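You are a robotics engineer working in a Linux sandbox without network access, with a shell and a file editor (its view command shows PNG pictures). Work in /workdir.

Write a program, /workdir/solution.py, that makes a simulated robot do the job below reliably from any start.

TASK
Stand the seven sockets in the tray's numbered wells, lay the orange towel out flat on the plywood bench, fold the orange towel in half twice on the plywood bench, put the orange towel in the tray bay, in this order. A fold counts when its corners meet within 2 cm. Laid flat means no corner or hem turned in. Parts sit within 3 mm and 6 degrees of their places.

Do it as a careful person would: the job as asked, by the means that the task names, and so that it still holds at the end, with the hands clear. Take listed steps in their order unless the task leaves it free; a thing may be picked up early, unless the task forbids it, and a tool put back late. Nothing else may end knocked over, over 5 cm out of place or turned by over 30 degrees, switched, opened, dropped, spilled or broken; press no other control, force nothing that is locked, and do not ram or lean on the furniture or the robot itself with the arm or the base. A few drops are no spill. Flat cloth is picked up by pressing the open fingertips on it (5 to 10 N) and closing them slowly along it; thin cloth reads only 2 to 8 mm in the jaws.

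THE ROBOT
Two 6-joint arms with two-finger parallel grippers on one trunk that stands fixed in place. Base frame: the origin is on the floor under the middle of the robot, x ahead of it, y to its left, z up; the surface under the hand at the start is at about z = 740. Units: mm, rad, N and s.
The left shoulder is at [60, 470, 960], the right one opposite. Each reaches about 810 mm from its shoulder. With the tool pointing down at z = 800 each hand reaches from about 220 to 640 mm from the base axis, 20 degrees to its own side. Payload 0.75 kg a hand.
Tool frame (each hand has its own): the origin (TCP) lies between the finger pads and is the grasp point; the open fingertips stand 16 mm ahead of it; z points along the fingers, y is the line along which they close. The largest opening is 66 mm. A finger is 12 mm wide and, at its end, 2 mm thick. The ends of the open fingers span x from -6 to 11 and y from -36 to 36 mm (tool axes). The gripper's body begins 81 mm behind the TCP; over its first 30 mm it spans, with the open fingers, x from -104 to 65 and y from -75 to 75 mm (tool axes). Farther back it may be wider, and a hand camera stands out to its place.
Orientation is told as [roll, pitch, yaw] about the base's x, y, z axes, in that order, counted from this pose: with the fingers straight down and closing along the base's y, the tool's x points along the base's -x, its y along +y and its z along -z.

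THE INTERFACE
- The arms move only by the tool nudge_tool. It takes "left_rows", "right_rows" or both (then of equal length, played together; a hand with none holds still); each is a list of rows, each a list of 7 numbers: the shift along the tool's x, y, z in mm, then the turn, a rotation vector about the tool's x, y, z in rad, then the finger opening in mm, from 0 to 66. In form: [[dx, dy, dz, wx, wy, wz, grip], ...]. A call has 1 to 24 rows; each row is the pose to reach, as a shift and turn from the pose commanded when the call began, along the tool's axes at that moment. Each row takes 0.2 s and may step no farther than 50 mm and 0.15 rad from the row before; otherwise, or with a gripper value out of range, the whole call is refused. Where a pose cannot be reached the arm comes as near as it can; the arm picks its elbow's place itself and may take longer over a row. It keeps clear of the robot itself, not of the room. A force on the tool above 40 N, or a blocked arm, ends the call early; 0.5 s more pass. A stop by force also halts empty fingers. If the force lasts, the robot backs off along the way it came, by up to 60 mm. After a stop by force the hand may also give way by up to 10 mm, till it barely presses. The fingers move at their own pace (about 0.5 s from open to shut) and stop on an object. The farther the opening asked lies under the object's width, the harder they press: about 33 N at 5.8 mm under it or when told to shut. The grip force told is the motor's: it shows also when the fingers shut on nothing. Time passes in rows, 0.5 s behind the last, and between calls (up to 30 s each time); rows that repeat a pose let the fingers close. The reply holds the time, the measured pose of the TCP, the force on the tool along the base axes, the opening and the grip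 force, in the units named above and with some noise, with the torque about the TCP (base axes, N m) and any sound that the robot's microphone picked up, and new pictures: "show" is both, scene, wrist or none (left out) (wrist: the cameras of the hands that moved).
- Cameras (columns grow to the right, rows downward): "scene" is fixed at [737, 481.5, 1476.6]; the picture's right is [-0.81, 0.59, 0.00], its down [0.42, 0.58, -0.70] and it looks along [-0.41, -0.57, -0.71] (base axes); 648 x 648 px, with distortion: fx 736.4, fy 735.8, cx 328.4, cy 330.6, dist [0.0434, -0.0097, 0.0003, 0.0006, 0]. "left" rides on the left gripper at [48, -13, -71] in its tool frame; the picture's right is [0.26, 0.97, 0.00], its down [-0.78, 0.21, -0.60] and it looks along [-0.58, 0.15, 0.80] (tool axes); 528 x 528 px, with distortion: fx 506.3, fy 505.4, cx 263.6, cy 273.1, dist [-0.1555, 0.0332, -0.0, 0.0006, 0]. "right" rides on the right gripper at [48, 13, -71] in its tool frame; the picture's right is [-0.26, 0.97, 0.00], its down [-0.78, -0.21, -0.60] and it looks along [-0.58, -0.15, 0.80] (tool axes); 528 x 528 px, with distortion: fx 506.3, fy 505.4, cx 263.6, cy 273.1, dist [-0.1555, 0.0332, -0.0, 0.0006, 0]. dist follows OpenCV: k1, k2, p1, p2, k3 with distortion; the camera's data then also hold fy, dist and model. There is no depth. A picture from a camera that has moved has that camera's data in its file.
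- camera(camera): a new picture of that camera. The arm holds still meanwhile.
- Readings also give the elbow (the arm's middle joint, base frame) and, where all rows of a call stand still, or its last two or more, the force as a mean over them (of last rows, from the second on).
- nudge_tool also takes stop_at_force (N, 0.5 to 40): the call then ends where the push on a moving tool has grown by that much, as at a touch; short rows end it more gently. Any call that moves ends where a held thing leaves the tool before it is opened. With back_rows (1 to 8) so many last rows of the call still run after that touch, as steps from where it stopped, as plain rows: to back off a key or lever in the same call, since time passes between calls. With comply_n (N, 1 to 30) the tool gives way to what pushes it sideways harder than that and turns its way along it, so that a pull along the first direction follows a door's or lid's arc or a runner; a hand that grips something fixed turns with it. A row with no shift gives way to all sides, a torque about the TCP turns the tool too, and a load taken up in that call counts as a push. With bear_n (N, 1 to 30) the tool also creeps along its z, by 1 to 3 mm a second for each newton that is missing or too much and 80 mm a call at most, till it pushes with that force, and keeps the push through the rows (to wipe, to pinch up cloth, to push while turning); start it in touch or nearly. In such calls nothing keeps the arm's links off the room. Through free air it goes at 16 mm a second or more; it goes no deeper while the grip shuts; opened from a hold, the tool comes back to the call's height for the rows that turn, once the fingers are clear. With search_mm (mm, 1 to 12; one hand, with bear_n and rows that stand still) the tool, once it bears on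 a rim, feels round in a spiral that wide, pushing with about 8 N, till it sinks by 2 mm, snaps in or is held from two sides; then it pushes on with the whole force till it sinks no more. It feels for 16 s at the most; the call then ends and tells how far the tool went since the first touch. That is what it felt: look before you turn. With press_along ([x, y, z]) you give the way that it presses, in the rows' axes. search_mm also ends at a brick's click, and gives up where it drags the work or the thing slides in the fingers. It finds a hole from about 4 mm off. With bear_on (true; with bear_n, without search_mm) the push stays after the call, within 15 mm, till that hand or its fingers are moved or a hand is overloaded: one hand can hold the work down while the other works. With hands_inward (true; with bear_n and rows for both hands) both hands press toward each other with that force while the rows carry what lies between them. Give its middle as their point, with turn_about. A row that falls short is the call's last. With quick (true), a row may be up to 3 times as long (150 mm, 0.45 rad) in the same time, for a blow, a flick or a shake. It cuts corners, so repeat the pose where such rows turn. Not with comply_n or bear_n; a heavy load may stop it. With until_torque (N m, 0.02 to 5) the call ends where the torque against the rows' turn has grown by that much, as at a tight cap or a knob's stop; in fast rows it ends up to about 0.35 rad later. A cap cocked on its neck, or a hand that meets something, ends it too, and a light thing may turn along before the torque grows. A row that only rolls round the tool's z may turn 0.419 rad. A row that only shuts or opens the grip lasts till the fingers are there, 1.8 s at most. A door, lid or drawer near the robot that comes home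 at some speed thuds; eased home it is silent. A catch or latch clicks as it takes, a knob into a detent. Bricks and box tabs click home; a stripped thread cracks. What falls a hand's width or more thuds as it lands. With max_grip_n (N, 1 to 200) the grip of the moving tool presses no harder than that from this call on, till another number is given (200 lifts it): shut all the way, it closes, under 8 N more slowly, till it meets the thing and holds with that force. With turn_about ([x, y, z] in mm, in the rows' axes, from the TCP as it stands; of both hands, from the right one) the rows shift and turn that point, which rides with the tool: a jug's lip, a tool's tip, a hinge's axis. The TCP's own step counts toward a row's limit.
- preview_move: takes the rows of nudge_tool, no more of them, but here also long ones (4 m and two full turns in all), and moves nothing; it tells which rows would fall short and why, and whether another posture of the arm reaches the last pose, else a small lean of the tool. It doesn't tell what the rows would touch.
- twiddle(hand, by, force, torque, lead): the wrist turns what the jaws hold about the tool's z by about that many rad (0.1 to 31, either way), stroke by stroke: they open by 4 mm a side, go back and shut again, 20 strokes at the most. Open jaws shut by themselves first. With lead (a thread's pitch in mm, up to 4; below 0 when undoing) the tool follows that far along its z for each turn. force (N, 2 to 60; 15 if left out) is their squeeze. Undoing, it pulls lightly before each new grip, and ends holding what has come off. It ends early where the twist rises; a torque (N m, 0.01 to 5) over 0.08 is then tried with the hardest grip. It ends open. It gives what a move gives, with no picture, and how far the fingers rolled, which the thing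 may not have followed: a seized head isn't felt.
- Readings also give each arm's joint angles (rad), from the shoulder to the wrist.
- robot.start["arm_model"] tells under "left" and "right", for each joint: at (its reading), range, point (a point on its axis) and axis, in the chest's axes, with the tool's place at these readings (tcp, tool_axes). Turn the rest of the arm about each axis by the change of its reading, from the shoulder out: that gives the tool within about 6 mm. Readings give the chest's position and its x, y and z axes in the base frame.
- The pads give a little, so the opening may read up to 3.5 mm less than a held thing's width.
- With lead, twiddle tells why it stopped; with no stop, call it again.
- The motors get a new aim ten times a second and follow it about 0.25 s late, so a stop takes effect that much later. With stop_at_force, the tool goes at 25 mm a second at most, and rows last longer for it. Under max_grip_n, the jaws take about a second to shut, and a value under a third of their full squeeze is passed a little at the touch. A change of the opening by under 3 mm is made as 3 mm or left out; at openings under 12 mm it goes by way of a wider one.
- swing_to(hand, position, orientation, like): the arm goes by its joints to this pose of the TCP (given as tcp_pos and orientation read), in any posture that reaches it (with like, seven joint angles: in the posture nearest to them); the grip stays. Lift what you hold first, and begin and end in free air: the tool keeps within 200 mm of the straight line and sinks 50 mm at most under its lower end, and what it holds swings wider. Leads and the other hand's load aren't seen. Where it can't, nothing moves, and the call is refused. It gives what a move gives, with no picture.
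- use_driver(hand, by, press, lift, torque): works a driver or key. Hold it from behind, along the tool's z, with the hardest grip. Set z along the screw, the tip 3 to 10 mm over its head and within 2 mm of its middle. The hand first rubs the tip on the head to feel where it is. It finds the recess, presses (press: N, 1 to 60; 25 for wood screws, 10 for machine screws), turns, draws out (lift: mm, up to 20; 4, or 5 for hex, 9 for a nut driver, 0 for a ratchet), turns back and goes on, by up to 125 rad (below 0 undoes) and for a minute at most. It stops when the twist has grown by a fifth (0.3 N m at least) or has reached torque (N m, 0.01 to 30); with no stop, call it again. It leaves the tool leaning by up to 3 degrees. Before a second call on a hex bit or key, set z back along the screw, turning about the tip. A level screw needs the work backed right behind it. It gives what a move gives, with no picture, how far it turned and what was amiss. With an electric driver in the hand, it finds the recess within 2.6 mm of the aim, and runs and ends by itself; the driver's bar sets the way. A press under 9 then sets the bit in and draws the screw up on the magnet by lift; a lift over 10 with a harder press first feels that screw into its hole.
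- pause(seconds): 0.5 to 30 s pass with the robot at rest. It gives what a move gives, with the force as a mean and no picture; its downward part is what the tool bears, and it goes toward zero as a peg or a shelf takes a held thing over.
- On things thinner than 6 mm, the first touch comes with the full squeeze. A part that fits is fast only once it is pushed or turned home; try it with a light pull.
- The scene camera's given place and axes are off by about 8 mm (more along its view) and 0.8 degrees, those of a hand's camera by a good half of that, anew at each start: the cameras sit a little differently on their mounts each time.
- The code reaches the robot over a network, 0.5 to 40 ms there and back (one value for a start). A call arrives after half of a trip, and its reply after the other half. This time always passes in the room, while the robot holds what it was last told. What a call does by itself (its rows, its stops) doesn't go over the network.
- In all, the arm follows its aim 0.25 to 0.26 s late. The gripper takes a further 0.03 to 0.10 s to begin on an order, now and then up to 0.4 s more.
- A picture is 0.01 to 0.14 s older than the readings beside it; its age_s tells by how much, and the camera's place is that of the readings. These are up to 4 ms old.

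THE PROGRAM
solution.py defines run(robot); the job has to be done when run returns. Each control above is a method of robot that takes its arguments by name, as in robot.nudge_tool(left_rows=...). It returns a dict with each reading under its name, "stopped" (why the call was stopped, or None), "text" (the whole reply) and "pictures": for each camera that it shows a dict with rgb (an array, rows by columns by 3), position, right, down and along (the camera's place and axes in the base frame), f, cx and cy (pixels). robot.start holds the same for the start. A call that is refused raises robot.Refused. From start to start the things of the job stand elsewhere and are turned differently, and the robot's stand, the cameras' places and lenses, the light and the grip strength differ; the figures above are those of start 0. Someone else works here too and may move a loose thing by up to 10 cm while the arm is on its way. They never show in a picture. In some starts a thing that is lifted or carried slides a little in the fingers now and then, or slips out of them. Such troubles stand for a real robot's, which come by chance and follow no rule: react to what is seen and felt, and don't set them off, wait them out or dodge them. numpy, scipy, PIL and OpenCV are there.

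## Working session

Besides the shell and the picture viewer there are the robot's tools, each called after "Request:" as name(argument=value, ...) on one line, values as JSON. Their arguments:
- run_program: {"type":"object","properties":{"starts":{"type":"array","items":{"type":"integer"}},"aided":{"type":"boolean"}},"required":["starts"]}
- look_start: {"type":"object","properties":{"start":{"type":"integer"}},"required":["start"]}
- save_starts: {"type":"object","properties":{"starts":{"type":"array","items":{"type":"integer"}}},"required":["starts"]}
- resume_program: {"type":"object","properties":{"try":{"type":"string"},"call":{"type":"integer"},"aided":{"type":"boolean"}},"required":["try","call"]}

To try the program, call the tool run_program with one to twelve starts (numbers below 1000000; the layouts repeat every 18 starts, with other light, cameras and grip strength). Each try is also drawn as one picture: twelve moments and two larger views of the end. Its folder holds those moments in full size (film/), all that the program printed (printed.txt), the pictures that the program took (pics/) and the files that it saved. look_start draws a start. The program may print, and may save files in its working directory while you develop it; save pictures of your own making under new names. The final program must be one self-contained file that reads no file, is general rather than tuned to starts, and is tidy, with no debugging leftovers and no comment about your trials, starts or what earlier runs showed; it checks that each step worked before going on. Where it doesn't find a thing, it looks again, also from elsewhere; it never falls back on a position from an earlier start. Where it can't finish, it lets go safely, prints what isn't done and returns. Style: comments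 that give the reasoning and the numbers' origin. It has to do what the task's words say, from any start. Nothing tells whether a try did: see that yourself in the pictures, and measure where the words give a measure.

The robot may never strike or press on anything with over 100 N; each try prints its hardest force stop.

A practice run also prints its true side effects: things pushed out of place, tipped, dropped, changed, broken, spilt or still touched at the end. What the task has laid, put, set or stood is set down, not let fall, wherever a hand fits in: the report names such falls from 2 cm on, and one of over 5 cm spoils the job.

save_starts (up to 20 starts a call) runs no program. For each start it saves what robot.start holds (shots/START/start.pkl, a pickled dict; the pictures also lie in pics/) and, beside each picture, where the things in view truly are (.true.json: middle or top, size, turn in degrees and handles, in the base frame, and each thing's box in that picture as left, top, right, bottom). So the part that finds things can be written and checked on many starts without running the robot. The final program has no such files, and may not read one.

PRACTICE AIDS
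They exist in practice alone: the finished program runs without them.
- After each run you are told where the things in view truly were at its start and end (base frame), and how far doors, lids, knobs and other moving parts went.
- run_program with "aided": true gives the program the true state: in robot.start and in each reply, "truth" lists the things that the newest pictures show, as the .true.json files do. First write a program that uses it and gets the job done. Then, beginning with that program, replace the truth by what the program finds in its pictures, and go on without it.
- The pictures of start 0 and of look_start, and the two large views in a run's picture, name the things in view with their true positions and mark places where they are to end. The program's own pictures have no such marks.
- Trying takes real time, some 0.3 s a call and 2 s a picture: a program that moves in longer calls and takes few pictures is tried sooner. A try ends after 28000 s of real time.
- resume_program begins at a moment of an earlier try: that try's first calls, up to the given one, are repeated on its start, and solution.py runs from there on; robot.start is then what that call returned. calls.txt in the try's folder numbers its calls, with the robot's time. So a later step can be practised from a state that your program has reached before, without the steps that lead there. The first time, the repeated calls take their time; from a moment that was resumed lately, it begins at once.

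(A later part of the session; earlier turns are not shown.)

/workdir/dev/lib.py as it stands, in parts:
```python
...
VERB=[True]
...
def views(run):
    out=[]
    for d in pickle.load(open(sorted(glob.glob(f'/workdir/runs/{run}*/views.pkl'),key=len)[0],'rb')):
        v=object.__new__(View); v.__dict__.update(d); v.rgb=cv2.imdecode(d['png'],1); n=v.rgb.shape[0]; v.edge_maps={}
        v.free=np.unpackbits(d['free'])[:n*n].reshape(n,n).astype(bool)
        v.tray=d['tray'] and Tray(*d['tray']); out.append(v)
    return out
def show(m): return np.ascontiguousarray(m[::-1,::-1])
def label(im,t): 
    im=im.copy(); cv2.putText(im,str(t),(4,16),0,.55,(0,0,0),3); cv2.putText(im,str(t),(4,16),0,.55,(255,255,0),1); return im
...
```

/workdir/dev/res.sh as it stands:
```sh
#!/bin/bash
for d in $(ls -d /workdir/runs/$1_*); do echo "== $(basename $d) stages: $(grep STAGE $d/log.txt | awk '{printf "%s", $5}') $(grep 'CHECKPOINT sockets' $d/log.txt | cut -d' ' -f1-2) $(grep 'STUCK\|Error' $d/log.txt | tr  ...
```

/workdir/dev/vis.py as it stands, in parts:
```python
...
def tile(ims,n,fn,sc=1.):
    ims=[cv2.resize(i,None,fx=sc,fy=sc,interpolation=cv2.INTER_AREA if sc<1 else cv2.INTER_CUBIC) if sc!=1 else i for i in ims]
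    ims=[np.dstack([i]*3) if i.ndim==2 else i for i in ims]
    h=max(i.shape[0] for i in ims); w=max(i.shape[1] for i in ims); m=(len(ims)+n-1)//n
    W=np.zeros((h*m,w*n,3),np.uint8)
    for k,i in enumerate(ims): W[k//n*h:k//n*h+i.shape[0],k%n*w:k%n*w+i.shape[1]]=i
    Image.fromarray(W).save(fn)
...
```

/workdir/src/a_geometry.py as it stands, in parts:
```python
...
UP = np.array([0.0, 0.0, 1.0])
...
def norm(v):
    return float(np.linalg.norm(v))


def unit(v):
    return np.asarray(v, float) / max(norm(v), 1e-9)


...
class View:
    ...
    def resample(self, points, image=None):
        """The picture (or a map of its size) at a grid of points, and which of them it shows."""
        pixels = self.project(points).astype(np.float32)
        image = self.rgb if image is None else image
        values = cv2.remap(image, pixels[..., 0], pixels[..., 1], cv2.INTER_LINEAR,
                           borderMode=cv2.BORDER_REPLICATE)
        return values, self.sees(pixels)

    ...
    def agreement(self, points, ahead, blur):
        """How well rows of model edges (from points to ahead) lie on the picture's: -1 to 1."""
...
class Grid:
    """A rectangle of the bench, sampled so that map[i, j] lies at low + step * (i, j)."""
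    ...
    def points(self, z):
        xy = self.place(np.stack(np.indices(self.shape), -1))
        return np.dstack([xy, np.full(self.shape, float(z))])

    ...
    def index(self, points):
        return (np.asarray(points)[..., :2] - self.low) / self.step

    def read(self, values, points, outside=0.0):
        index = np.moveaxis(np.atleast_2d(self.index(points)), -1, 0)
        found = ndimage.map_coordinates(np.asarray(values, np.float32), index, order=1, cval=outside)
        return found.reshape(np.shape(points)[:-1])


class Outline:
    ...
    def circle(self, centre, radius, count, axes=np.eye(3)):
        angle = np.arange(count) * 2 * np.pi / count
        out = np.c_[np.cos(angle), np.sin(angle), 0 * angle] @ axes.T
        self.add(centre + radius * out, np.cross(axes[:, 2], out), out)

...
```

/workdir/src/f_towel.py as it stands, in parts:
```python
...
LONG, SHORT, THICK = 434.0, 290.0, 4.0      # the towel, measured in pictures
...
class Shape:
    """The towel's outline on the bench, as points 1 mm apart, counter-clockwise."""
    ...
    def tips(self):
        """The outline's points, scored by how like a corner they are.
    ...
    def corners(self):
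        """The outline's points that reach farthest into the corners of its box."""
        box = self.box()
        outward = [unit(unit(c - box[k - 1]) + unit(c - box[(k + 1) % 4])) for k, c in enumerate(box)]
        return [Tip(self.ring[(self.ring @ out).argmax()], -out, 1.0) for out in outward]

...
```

View /tmp/o.png

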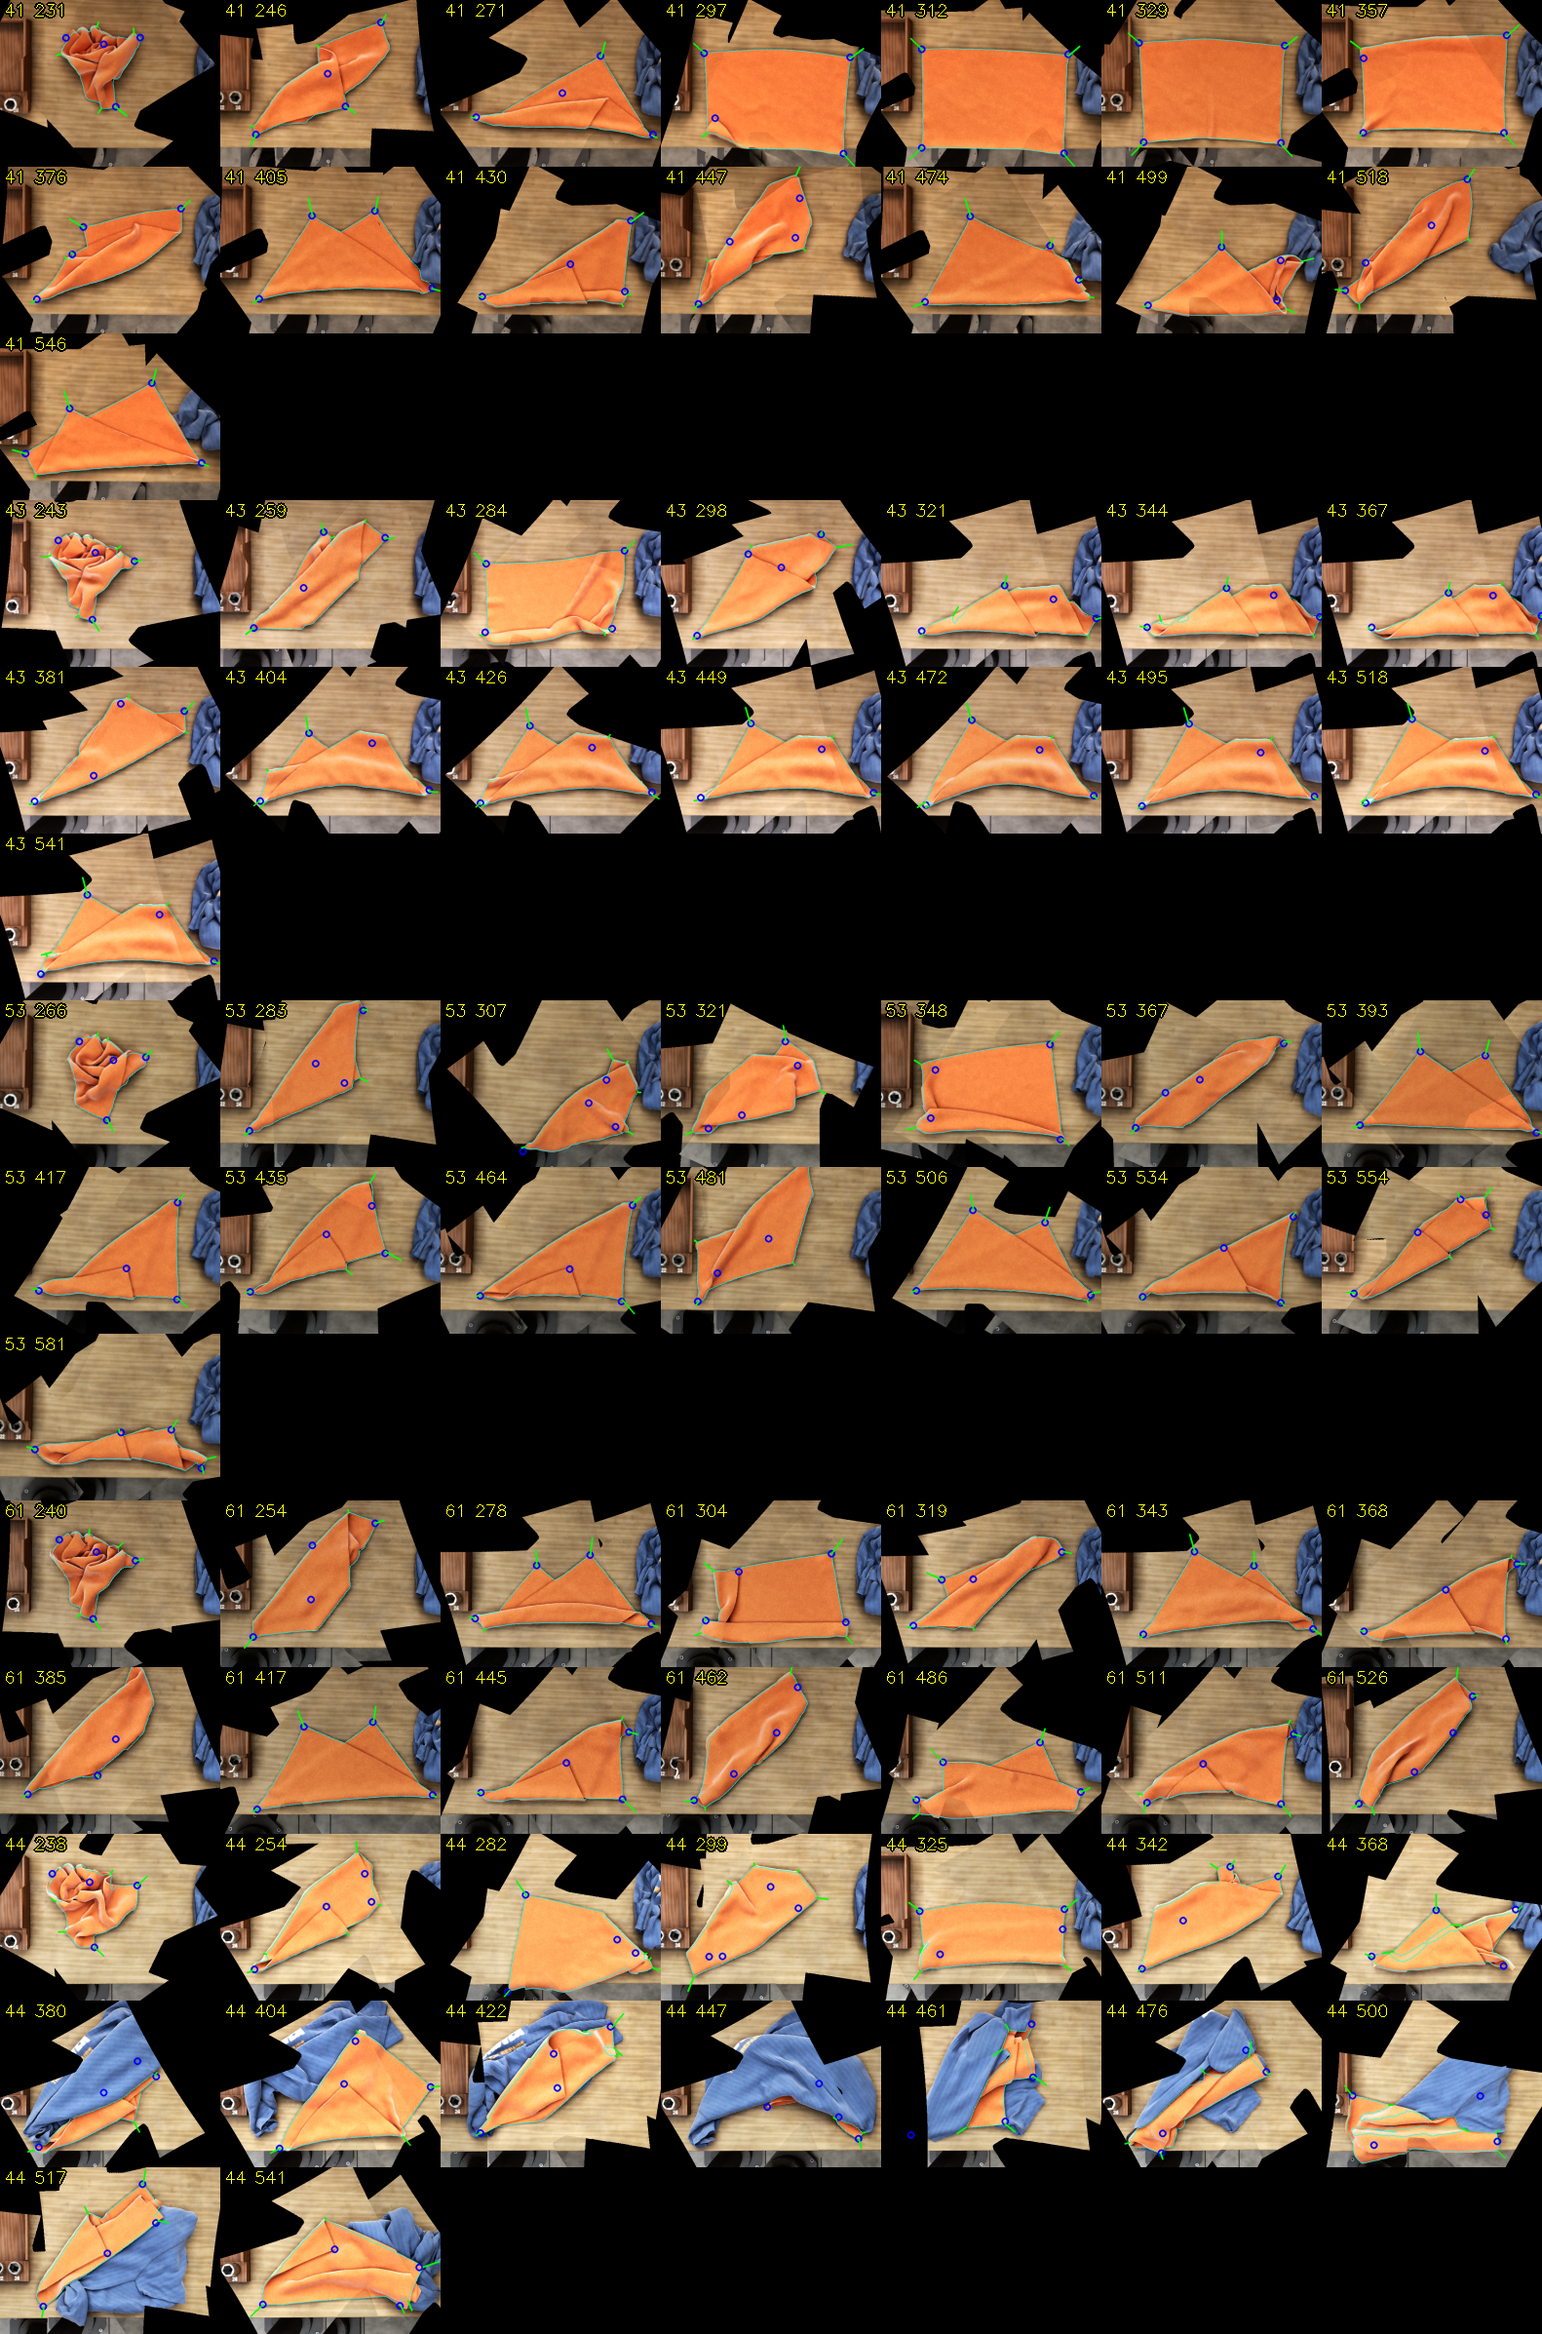

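```bash
cd /workdir/runs; for d in 03[6-9]_* 04*_*; do echo "$d $(grep -a 'real time' $d/log.txt | tail -1) $(grep -a restored $d/log.txt | cut -d' ' -f1-2)"; done | awk 'NR<4 || /start5$|start1 |start37|start61|start21/'; ls -d 04[01]* 03[78]*; for s in 38 47 49 51; do echo == $s; grep -a "TOWEL f1\|corners\|RESULT1" 042_start$s/log.txt | sed 's/\.00//g; s/, /,/g; s/ open [0-9.]*//' | cut -c1-170 | head -7; done
```

```text
036_start11 [422 756s] real time 1307.08 
036_start13 [425 770s] real time 1436.49 
036_start14 [646 1301s] real time 2625.87 
037_start1 [417 671s] real time 439.95 [272 424s]
038_start1 [361 561s] real time 349.24 [272 424s]
039_start21 [780 1568s] real time 4390.46 
040_start1 [365 580s] real time 262.85 [272 424s]
041_start1 [371 601s] real time 254.05 [272 424s]
042_start37 [563 1089s] real time 2113.03 
042_start61 [534 1086s] real time 2121.08 
037_start1
038_start1
040_start1
041_start1
== 38
[336 567s] TOWEL f1 pinched [[329,457,3],[67,460,28],[52,55,6],[310,24,13]] top 768 tips [[67,75,3],[73,436,2]] [3.7,4.4]
[345 581s] TOWEL f1 drawn [[74,464,7],[123,466,119],[101,36,91],[55,31,3]] top 859 tips [[116,54,88],[121,442,92]] [3.7,3.1]
[348 582s] corners [[53,31,4],[68,462,4]]
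[351 584s] corners [[53,31,4],[69,462,4]]
[353 585s] TOWEL f1 over [[69,461,7],[106,461,41],[62,40,22],[51,35,3]] top 781 tips [[79,51,15],[99,437,15]] [3.7,3.1]
[356 588s] TOWEL f1 released [[71,466,7],[54,459,6],[34,33,5],[50,31,3]] top 762 tips [[61,42,63],[74,443,80]] [43.7,43.9]
[364 600s] TOWEL RESULT1 [[71,466,7],[54,459,6],[34,33,5],[50,31,3]] top 762 tips [[34,-371,264],[170,115,338]] [65.6,65.8]
== 47
[326 576s] TOWEL f1 pinched [[332,441,3],[76,447,27],[53,44,16],[313,7,5]] top 767 tips [[61,57,2],[79,429,0]] [7.3,3.6]
[335 590s] TOWEL f1 drawn [[72,463,9],[118,462,120],[118,41,108],[71,29,3]] top 860 tips [[123,50,90],[121,444,93]] [3.8,3.1]
[338 591s] corners [[72,32,4],[73,462,4]]
[341 593s] corners [[72,32,4],[73,468,4]]
[343 594s] TOWEL f1 over [[70,460,7],[101,458,38],[97,36,36],[58,35,3]] top 778 tips [[102,44,17],[101,440,12]] [4.0,3.1]
[346 597s] TOWEL f1 released [[81,466,7],[58,458,3],[2,54,8],[29,36,3]] top 772 tips [[81,37,65],[77,443,81]] [43.7,44.1]
[352 605s] TOWEL RESULT1 [[81,466,7],[58,458,3],[2,53,8],[29,36,3]] top 772 tips [[36,-418,272],[157,431,350]] [65.7,65.9]
== 49
[339 574s] TOWEL f1 pinched [[326,455,3],[66,443,29],[80,43,25],[334,19,6]] top 769 tips [[84,59,4],[72,426,2]] [4.4,2.9]
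[348 588s] TOWEL f1 drawn [[77,460,7],[123,459,121],[113,32,100],[74,26,3]] top 861 tips [[119,48,80],[125,441,94]] [4.4,2.7]
[351 590s] corners [[73,26,4],[75,457,4]]
[354 591s] corners [[73,27,4],[74,457,4]]
[356 592s] TOWEL f1 over [[76,460,5],[102,452,43],[98,27,34],[69,28,3]] top 783 tips [[104,41,13],[104,435,16]] [4.4,2.7]
[359 595s] TOWEL f1 released [[78,461,6],[48,449,3],[38,26,7],[52,27,3]] top 759 tips [[86,35,65],[77,439,83]] [44.5,43.9]
[365 603s] TOWEL RESULT1 [[78,461,6],[48,449,3],[38,26,7],[52,27,3]] top 759 tips [[84,-470,268],[123,64,350]] [65.9,65.7]
== 51
[376 634s] TOWEL f1 pinched [[349,438,3],[87,453,8],[40,40,8],[306,3,3]] top 761 tips [[48,63,6],[85,429,-1]] [4.0,6.8]
[385 648s] TOWEL f1 drawn [[81,465,8],[122,467,106],[116,30,105],[83,30,5]] top 858 tips [[121,53,105],[121,443,96]] [4.0,5.0]
[388 650s] corners [[82,31,4],[76,460,4]]
[391 651s] corners [[82,31,4],[75,460,4]]
[393 652s] TOWEL f1 over [[78,462,8],[105,461,24],[106,28,20],[65,42,5]] top 776 tips [[112,52,19],[103,436,15]] [4.0,5.0]
[396 655s] TOWEL f1 released [[87,463,7],[66,452,3],[65,35,67],[33,41,5]] top 807 tips [[87,46,65],[80,438,83]] [43.7,44.0]
[402 663s] TOWEL RESULT1 [[87,463,7],[66,452,3],[3,51,5],[33,41,5]] top 770 tips [[77,-482,271],[88,69,350]] [65.7,66.0]
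```

```bash
cd /workdir/dev; cat > n1.py <<'E'
from lib import *
import os,re
VERB[0]=False
def scans(pat):
    for f in sorted(glob.glob(f'/workdir/runs/{pat}/scans.pkl')):
        run=f.split('/')[-2]; log=open(os.path.dirname(f)+'/log.txt').read()
        for s in pickle.load(open(f,'rb')):
            g=Grid(s['low'],s['low']+np.array(s['shape'])-1.001,1.0); g.shape=s['shape']
            m=np.unpackbits(s['mask'])[:np.prod(s['shape'])].reshape(s['shape']).astype(bool)
            yield run,s,g,m,log
if __name__=='__main__':
  for pat in sys.argv[1:]:
    for run,s,g,m,log in scans(pat):
        if m.sum()<0.68*LONG*SHORT: continue
        sh=Shape(g,m); C=np.array([t.point for t in sh.corners()]); tips=sh.tips()
        sides=np.linalg.norm(C-np.roll(C,-1,0),axis=1); sides=np.roll(sides,int(sides[0]<sides[1]))-[LONG,SHORT,LONG,SHORT]
        rim=np.linspace(C,np.roll(C,-1,0),16).reshape(-1,1,3); bow=np.linalg.norm(rim-sh.ring,axis=2).min(1).max()
        sc=[max([t.score for t in tips if norm(t.point-c)<10],default=0) for c in C]
        off=[np.linalg.norm((s['truth']-c)[:,:2],axis=1).min() for c in C]
        o=re.search(r'\[%d \d+s\] SCAN area \S+ open (\S+) top (\S+)'%s['call'],log)
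        print(run[:3],run[9:],s['call'],f'a={sh.area/LONG/SHORT:.2f}',sides.round().astype(int),f'bow {bow:.0f}',np.round(sc,2),'off',np.round(off).astype(int),o.groups() if o else '', 'x',C[:2,0].round().astype(int)-252)
E
python3 n1.py '036_*' '039_*' '042_*' | sort -k4,4r | cut -c1-140
```

```text
039 31 353 a=1.02 [-8  1  4  3] bow 6 [0.65 0.65 0.93 0.8 ] off [1 3 2 2] ('1.00', '750.00') x [28 46]
042 41 312 a=1.01 [-10   4   3   3] bow 8 [0.84 0.78 0.72 0.81] off [1 2 4 2] ('0.99', '750.00') x [  7 -12]
036 11 297 a=1.00 [-14  -4   2  -5] bow 14 [0.63 0.04 0.84 0.92] off [2 5 4 3] ('0.98', '749.00') x [59 31]
036 5 410 a=1.00 [-11   0  -2   9] bow 14 [0.77 0.79 0.86 0.97] off [5 1 1 1] ('0.97', '764.00') x [ 20 -23]
036 5 416 a=1.00 [-8 -3  0  7] bow 13 [0.84 0.75 0.71 0.94] off [3 1 4 2] ('0.97', '764.00') x [ 22 -22]
042 37 315 a=1.00 [ 0  5  0 -7] bow 17 [0.46 0.72 0.45 0.71] off [8 8 9 2] ('0.98', '758.00') x [55 45]
036 11 305 a=0.99 [-15  -2   4  -4] bow 12 [0.72 0.07 0.94 0.87] off [2 7 5 1] ('0.98', '749.00') x [60 29]
036 11 313 a=0.99 [-12   1   3  -4] bow 13 [0.71 0.48 0.82 0.91] off [2 5 5 2] ('0.98', '749.00') x [59 26]
036 11 321 a=0.99 [-12   1   2  -4] bow 13 [0.81 0.31 0.82 0.93] off [2 5 5 3] ('0.98', '749.00') x [59 25]
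036 13 301 a=0.99 [-13   3   2  -2] bow 16 [0.6  0.79 0.89 0.2 ] off [3 5 3 2] ('0.97', '754.00') x [-8 30]
036 13 309 a=0.99 [-13   1   3  -7] bow 18 [0.58 0.6  0.85 0.64] off [1 4 3 1] ('0.97', '754.00') x [-6 32]
036 13 317 a=0.99 [-14   3   2  -6] bow 18 [0.55 0.76 0.93 0.57] off [3 5 3 2] ('0.97', '754.00') x [-7 30]
036 13 325 a=0.99 [-14   1   4  -7] bow 18 [0.57 0.66 0.9  0.75] off [2 4 3 1] ('0.97', '754.00') x [-6 32]
036 3 275 a=0.99 [-11  -2   3   3] bow 13 [0.79 0.9  0.96 0.77] off [5 4 6 2] ('0.97', '750.00') x [30 37]
036 4 390 a=0.99 [-10  -3  -2   0] bow 17 [0.76 0.64 0.77 0.68] off [3 3 3 2] ('0.97', '749.00') x [ -4 -12]
036 4 396 a=0.99 [-10  -3  -1  -2] bow 17 [0.62 0.61 0.75 0.63] off [2 3 4 2] ('0.97', '749.00') x [ -2 -13]
036 4 402 a=0.99 [-10  -3  -1  -1] bow 17 [0.65 0.62 0.78 0.65] off [1 3 3 2] ('0.97', '749.00') x [ -2 -13]
036 4 408 a=0.99 [-10  -3  -2  -2] bow 17 [0.63 0.55 0.8  0.59] off [1 3 3 2] ('0.97', '749.00') x [ -1 -13]
036 5 402 a=0.99 [-10   3  -1   6] bow 14 [0.86 0.81 0.74 0.97] off [2 1 5 1] ('0.97', '764.00') x [ 23 -22]
036 6 278 a=0.99 [-18  -5   6   4] bow 13 [0.79 0.63 0.76 0.89] off [ 7 10 11  6] ('0.97', '753.00') x [ 19 -11]
036 6 306 a=0.99 [-11  -1   6   1] bow 18 [0.47 0.69 0.88 0.82] off [ 5  9 12  5] ('0.96', '752.00') x [30 22]
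036 7 340 a=0.99 [-10 -11   1  -6] bow 16 [0.47 0.82 0.95 0.73] off [2 1 3 1] ('0.97', '759.00') x [-10  10]
036 7 346 a=0.99 [-13 -12   2  -7] bow 17 [0.1  0.84 0.89 0.37] off [6 3 2 1] ('0.97', '759.00') x [-8 12]
036 7 352 a=0.99 [-12 -10   1  -8] bow 17 [0.05 0.93 0.91 0.38] off [5 2 1 0] ('0.97', '759.00') x [-8 11]
036 7 358 a=0.99 [ -8 -11   0 -11] bow 17 [0.24 0.94 0.92 0.38] off [5 1 2 1] ('0.97', '759.00') x [-4 11]
036 7 373 a=0.99 [-11  -8  -1 -14] bow 18 [0.34 0.76 0.85 0.83] off [6 1 2 2] ('0.97', '758.00') x [-4  9]
036 7 383 a=0.99 [-13  -9  -1 -14] bow 18 [0.34 0.96 0.9  0.79] off [8 2 3 2] ('0.97', '758.00') x [-3  8]
036 7 393 a=0.99 [-13  -9  -1 -13] bow 18 [0.37 0.96 0.9  0.81] off [7 2 3 2] ('0.97', '758.00') x [-3  8]
036 7 403 a=0.99 [-13  -9   0 -14] bow 18 [0.34 0.87 0.89 0.86] off [7 1 3 2] ('0.97', '758.00') x [-3  9]
039 21 553 a=0.99 [-10  -4   2   1] bow 11 [0.53 0.92 0.87 0.9 ] off [2 1 4 4] ('0.98', '753.00') x [37 53]
039 32 459 a=0.99 [-16   1   1  -1] bow 14 [0.67 0.93 0.94 0.79] off [7 6 2 4] ('0.97', '751.00') x [30 55]
042 41 329 a=0.99 [-23   0   0   6] bow 17 [0.91 0.85 0.79 0.76] off [1 2 3 2] ('0.97', '757.00') x [23 19]
042 48 335 a=0.99 [-10   1   3   0] bow 14 [0.48 0.84 0.85 0.67] off [2 3 2 2] ('0.97', '748.00') x [32 60]
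042 51 359 a=0.99 [-10  -3   6  -2] bow 14 [0.92 0.72 0.94 0.19] off [4 2 5 8] ('0.98', '751.00') x [16 54]
036 6 333 a=0.98 [-9 -2  6 -1] bow 17 [0.47 0.66 0.94 0.86] off [ 6 10 12  5] ('0.96', '754.00') x [35 24]
039 18 261 a=0.98 [-17  -3   2   3] bow 14 [0.58 0.7  0.78 0.84] off [2 2 1 2] ('0.97', '770.00') x [16  4]
039 20 300 a=0.98 [-12   0   2   0] bow 15 [0.43 0.79 0.84 0.81] off [3 3 3 1] ('0.95', '751.00') x [90 75]
039 29 413 a=0.98 [ -8 -29   1   3] bow 24 [0.73 0.93 0.29 0.86] off [ 3  1 25  3] ('0.96', '763.00') x [78 98]
042 37 288 a=0.98 [-17   4   0  -5] bow 14 [0.66 0.83 0.75 0.75] off [6 2 3 2] ('0.97', '756.00') x [39 37]
042 37 553 a=0.98 [-12  -2   6  -9] bow 16 [0.43 0.93 0.9  0.77] off [6 5 8 3] ('0.95', '754.00') x [45 31]
042 39 281 a=0.98 [-14  -1   1  -4] bow 15 [0.69 0.8  0.97 0.67] off [2 1 3 2] ('0.97', '750.00') x [26 47]
042 39 496 a=0.98 [-15  -1   3   5] bow 13 [0.83 0.8  0.93 0.92] off [2 3 4 2] ('0.97', '750.00') x [42 45]
042 48 308 a=0.98 [-21   2   3   2] bow 18 [0.87 0.78 0.87 0.67] off [2 4 2 2] ('0.95', '760.00') x [52 50]
042 49 323 a=0.98 [-15  -3   3   0] bow 15 [0.05 0.84 0.87 0.89] off [1 3 3 1] ('0.96', '759.00') x [52 49]
042 51 344 a=0.98 [-16  -2   1   3] bow 15 [0.49 0.71 0.93 0.83] off [5 1 5 2] ('0.97', '753.00') x [15 54]
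036 11 386 a=0.97 [-20  -3 -14 -11] bow 19 [0.68 0.26 0.22 0.73] off [ 2  4 15  5] ('0.96', '758.00') x [37 32]
036 5 280 a=0.97 [-23   3  -6 -39] bow 18 [0.16 0.8  0.92 0.32] off [16  3  2  2] ('0.96', '763.00') x [-12  19]
039 24 313 a=0.97 [-33   0   5   2] bow 14 [0.79 0.91 0.85 0.71] off [ 5  8 10  2] ('0.95', '766.00') x [16 -9]
042 37 526 a=0.97 [-20   5   5 -20] bow 23 [0.58 0.68 0.94 0.82] off [4 7 9 3] ('0.94', '758.00') x [24 29]
042 38 293 a=0.97 [-22  -5   2   0] bow 18 [0.59 0.8  0.96 0.76] off [1 2 1 2] ('0.96', '753.00') x [87 79]
042 38 321 a=0.97 [-14  -5   0  -6] bow 19 [0.64 0.85 0.74 0.62] off [1 1 1 2] ('0.96', '754.00') x [78 93]
042 47 283 a=0.97 [-28  -2   0   6] bow 16 [0.93 0.23 0.72 0.77] off [2 8 3 4] ('0.95', '759.00') x [73 57]
042 47 310 a=0.97 [-10  -2   1  -2] bow 15 [0.02 0.72 0.78 0.81] off [5 4 2 3] ('0.97', '762.00') x [76 98]
042 49 298 a=0.97 [-22  -4   4   1] bow 16 [0.83 0.89 0.93 0.75] off [3 4 2 2] ('0.96', '759.00') x [52 33]
042 51 329 a=0.97 [-20  -4   1  -4] bow 17 [0.33 0.63 0.94 0.84] off [6 2 5 2] ('0.95', '764.00') x [21 54]
036 14 437 a=0.96 [-38  -8  -2   4] bow 17 [0.64 0.6  0.45 0.89] off [3 5 6 4] ('0.95', '752.00') x [66 38]
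039 20 588 a=0.96 [ 23   3   0 -35] bow 39 [0.56 0.87 0.68 0.96] off [35  3  1  1] ('0.90', '766.00') x [74 63]
036 4 281 a=0.95 [-52  -1  -2   3] bow 25 [0.8  0.58 0.63 0.64] off [2 2 2 2] ('0.93', '773.00') x [-12  -7]
039 18 290 a=0.95 [-12 -27   0 -10] bow 24 [0.65 0.56 0.75 0.76] off [ 2  3 23  1] ('0.93', '763.00') x [26 58]
039 21 524 a=0.95 [-11 -22   2   2] bow 12 [0.51 0.79 0.48 0.88] off [4 5 8 3] ('0.93', '769.00') x [32 31]
039 32 285 a=0.95 [-19  -3   0 -12] bow 19 [0.14 0.73 0.8  0.9 ] off [4 6 2 2] ('0.93', '765.00') x [61 70]
042 41 297 a=0.95 [-21  -2   2 -54] bow 27 [0.29 0.8  0.81 0.74] off [48  2  4  3] ('0.93', '767.00') x [ 53 -13]
036 14 623 a=0.94 [-11   3  -1 -29] bow 29 [0.16 0.77 0.75 0.85] off [3 6 7 3] ('0.93', '767.00') x [77 82]
039 29 377 a=0.94 [-12 -30   4  -3] bow 20 [0.6  0.78 0.87 0.8 ] off [ 1  5 22  2] ('0.93', '764.00') x [55 82]
039 33 462 a=0.94 [-43   2   0   3] bow 29 [0.83 0.13 0.73 0.66] off [2 4 3 4] ('0.93', '772.00') x [6 4]
039 20 606 a=0.93 [-20   5   2 -23] bow 20 [0.18 0.93 0.73 0.85] off [3 2 3 1] ('0.91', '770.00') x [45 64]
039 21 268 a=0.93 [-23  -3   1 -30] bow 24 [0.67 0.73 0.98 0.46] off [ 3  4  5 28] ('0.92', '764.00') x [34 11]
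039 24 343 a=0.93 [-11 -31   6   1] bow 14 [0.17 0.92 0.73 0.8 ] off [ 3  8 42  3] ('0.90', '762.00') x [42 35]
039 24 442 a=0.93 [-44   6   3   3] bow 42 [0.69 0.05 0.87 0.96] off [ 4  7 10  4] ('0.90', '773.00') x [36 17]
039 27 247 a=0.93 [-12   1   2 -41] bow 18 [0.45 0.85 0.94 0.72] off [31  2  2  4] ('0.90', '773.00') x [65 27]
039 33 312 a=0.93 [ -6 -37   1  -2] bow 11 [0.66 0.76 0.52 0.8 ] off [ 4  5 27  4] ('0.92', '761.00') x [21 22]
039 33 343 a=0.93 [-10 -28   4   0] bow 13 [0.77 0.77 0.61 0.76] off [ 2  1 15  2] ('0.92', '767.00') x [12 46]
039 33 620 a=0.93 [-16 -11   6 -30] bow 19 [0.73 0.63 0.69 0.72] off [ 1  1  3 18] ('0.91', '768.00') x [32 37]
039 19 325 a=0.92 [-49  -7   1   2] bow 43 [0.73 0.7  0.84 0.87] off [5 8 2 4] ('0.91', '767.00') x [23 -9]
042 41 357 a=0.92 [ -9   2   5 -37] bow 14 [0.18 0.83 0.83 0.6 ] off [ 5  2  3 29] ('0.90', '763.00') x [49 49]
039 18 665 a=0.91 [-18   1   1 -30] bow 13 [0.83 0.76 0.66 0.82] off [ 2  3  1 28] ('0.89', '766.00') x [26 19]
039 32 649 a=0.91 [-55  -2  -2   4] bow 36 [0.57 0.11 0.88 0.62] off [5 8 3 2] ('0.90', '780.00') x [64 42]
036 5 375 a=0.90 [-34 -64  -1   2] bow 17 [0.91 0.39 0.79 0.94] off [ 4 55  3  2] ('0.88', '771.00') x [ 8 20]
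039 25 355 a=0.90 [-14 -22   8 -29] bow 13 [0.49 0.66 0.39 0.69] off [ 2  3  3 27] ('0.88', '766.00') x [41 23]
039 31 623 a=0.89 [-18 -26   0 -15] bow 23 [0.21 0.59 0.7  0.57] off [ 4  5 24  1] ('0.87', '766.00') x [ 0 53]
039 19 246 a=0.88 [-23 -53   3  -3] bow 20 [0.32 0.51 0.7  0.84] off [ 5 33  3  1] ('0.87', '766.00') x [37 24]
039 23 214 a=0.88 [-30  -5  -2  -9] bow 37 [0.14 0.46 0.89 0.77] off [3 4 5 3] ('0.95', '753.00') x [-18 -11]
039 23 322 a=0.88 [ -8  -9   1 -40] bow 14 [0.02 0.17 0.83 0.81] off [30  8  4  2] ('0.98', '751.00') x [24 28]
039 25 790 a=0.88 [-32  -6   0 -28] bow 30 [0.68 0.31 0.96 0.75] off [ 1  3  3 31] ('0.86', '772.00') x [27 -6]
042 51 302 a=0.88 [-13 -30   3 -30] bow 11 [0.74 0.02 0.88 0.61] off [ 3  4 13 25] ('0.88', '759.00') x [42 32]
039 31 722 a=0.87 [ -17    0 -131   30] bow 28 [0.23 0.64 0.86 0.  ] off [  3   3   2 134] ('0.84', '763.00') x [-5 37]
039 32 695 a=0.86 [-15   2 -94  -8] bow 20 [0.28 0.88 0.8  0.  ] off [ 2  6  3 97] ('0.85', '769.00') x [70 85]
039 33 767 a=0.84 [-27 -25   1 -47] bow 19 [0.18 0.81 0.55 0.77] off [14  4 14  4] ('0.83', '767.00') x [20 21]
039 29 460 a=0.83 [ -10    1 -117   18] bow 13 [0.03 0.56 0.82 0.22] off [11  2  4 97] ('0.80', '765.00') x [87 76]
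039 27 141 a=0.82 [ -8 -38   4 -67] bow 21 [0.17 0.78 0.78 0.02] off [ 1  4 31  3] ('0.80', '779.00') x [73 50]
036 4 309 a=0.81 [-38 -68  -2 -47] bow 23 [0.58 0.43 0.76 0.86] off [39 54  1  2] ('0.79', '773.00') x [42 22]
042 53 348 a=0.78 [  4  -1 -45 -99] bow 19 [0.44 0.4  0.7  0.34] off [52  7  5 44] ('0.75', '772.00') x [108  76]
036 4 336 a=0.75 [  -2 -114   -2  -52] bow 22 [0.41 0.02 0.61 0.86] off [34 36  1  2] ('0.74', '782.00') x [30 30]
039 18 636 a=0.74 [ 13 -84  -6 -95] bow 21 [0.25 0.05 0.69 0.89] off [77 10  1  2] ('0.71', '785.00') x [-13  82]
042 43 284 a=0.74 [-63 -57 -19 -59] bow 16 [0.   0.02 0.75 0.82] off [28  8  4  2] ('0.73', '786.00') x [27 67]
036 4 363 a=0.73 [   1 -116   -7  -58] bow 33 [0.39 0.39 0.51 0.81] off [31 45  1  2] ('0.71', '781.00') x [24 30]
036 5 347 a=0.73 [-121  -30  -13 -101] bow 54 [0.   0.03 0.96 0.72] off [36 10  1  1] ('0.74', '782.00') x [-33  27]
042 61 304 a=0.70 [  -3  -39  -79 -101] bow 36 [0.28 0.4  0.93 0.65] off [40 42  1 72] ('0.69', '769.00') x [49 40]
```

```bash
cd /workdir/dev; cat > n2.py <<'E'
from n1 import *
def seam(views,p,q):
    n=np.cross(UP,unit(q-p)); offs=np.arange(-14,14.1,1.5)
    a=(p+offs[:,None,None]*n+0*offs[None,:,None]).reshape(-1,1,3); b=(q+offs[None,:,None]*n+0*offs[:,None,None]).reshape(-1,1,3)
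    k=np.linspace(0,1,40)[None,:,None]; pts=a+k*(b-a)+10*UP
    return max(v.agreement(pts,pts+unit(q-p),1.2).max() for v in views)
rows=[]; ims=[]; cache={}
for pat in sys.argv[1:]:
    L=list(scans(pat))
    for i,(run,s,g,m,log) in enumerate(L):
        if not 0.45<m.sum()/LONG/SHORT<0.7: continue
        sh=Shape(g,m); tips=sh.tips()[:5]
        best=None
        for a in tips:
            for b in tips:
                d=a.point-b.point
                if LONG-40<norm(d)<LONG+20 and d[1]>0.3*norm(d) and a.point[0]<400 and (best is None or a.score*b.score>best[0]): best=(a.score*b.score,a,b)
        if not best or best[0]<0.06: continue
        _,a,b=best; n=np.cross(UP,unit(b.point-a.point)); h=(sh.ring-a.point)@n
        if h.max()<40 or (sh.middle-a.point)@n>0: continue
        Y=sh.ring[h.argmax()]; C=sh.ring[((sh.ring-a.point)@unit(b.point-a.point)-0.7*h).argmax()]
        line=np.linspace(a.point,b.point,60); ring=sh.ring[:,:2].astype(np.float32)
        ins=np.array([cv2.pointPolygonTest(ring,tuple(map(float,p[:2])),True) for p in line])>10
        if ins.sum()<8: continue
        p,q=line[ins][[0,-1]]; p=q+unit(p-q)*min(norm(p-q),120)
        if run not in cache: cache={run:views(run)}
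        prev=L[i-1][1]['call'] if i and L[i-1][0]==run else 0
        vs=[v for v in cache[run] if v.tag=='scan' and prev<v.call<=s['call']]
        own=seam(vs,p,q); w=unit(q-Y); q2=q+20*unit(q-p)
        N=sh.ring[np.linalg.norm(sh.ring-q2,axis=1).argmin()]; w=unit(N-Y); oth=seam(vs,N+15*w,N+135*w)
        nxt=L[i+1][3].sum()/LONG/SHORT if i+1<len(L) and L[i+1][0]==run else 0
        im=np.zeros(s['shape']+(3,),np.uint8)
        for v in vs[::-1]:
            x,seen=v.resample(g.points(744)); im[seen]=x[seen]
        def px(p): i=g.index(p); return int(i[1]),int(i[0])
        for pt in (p,q,N+15*w,N+135*w): cv2.circle(im,px(pt),4,(0,0,255),-1)
        ims.append(label(cv2.resize(show(im[80:460,160:760]),None,fx=.44,fy=.44,interpolation=cv2.INTER_AREA),f"{run[9:]} {s['call']} {own:.2f} {oth:.2f} >{nxt:.2f}"))
        rows.append((own,oth,nxt))
o=np.argsort([r[0]-r[1] for r in rows]); tile([ims[k] for k in o],6,'/tmp/o.png'); print(len(rows))
E
python3 n2.py '036_*' '039_*' '042_*'
```

```text
71
```

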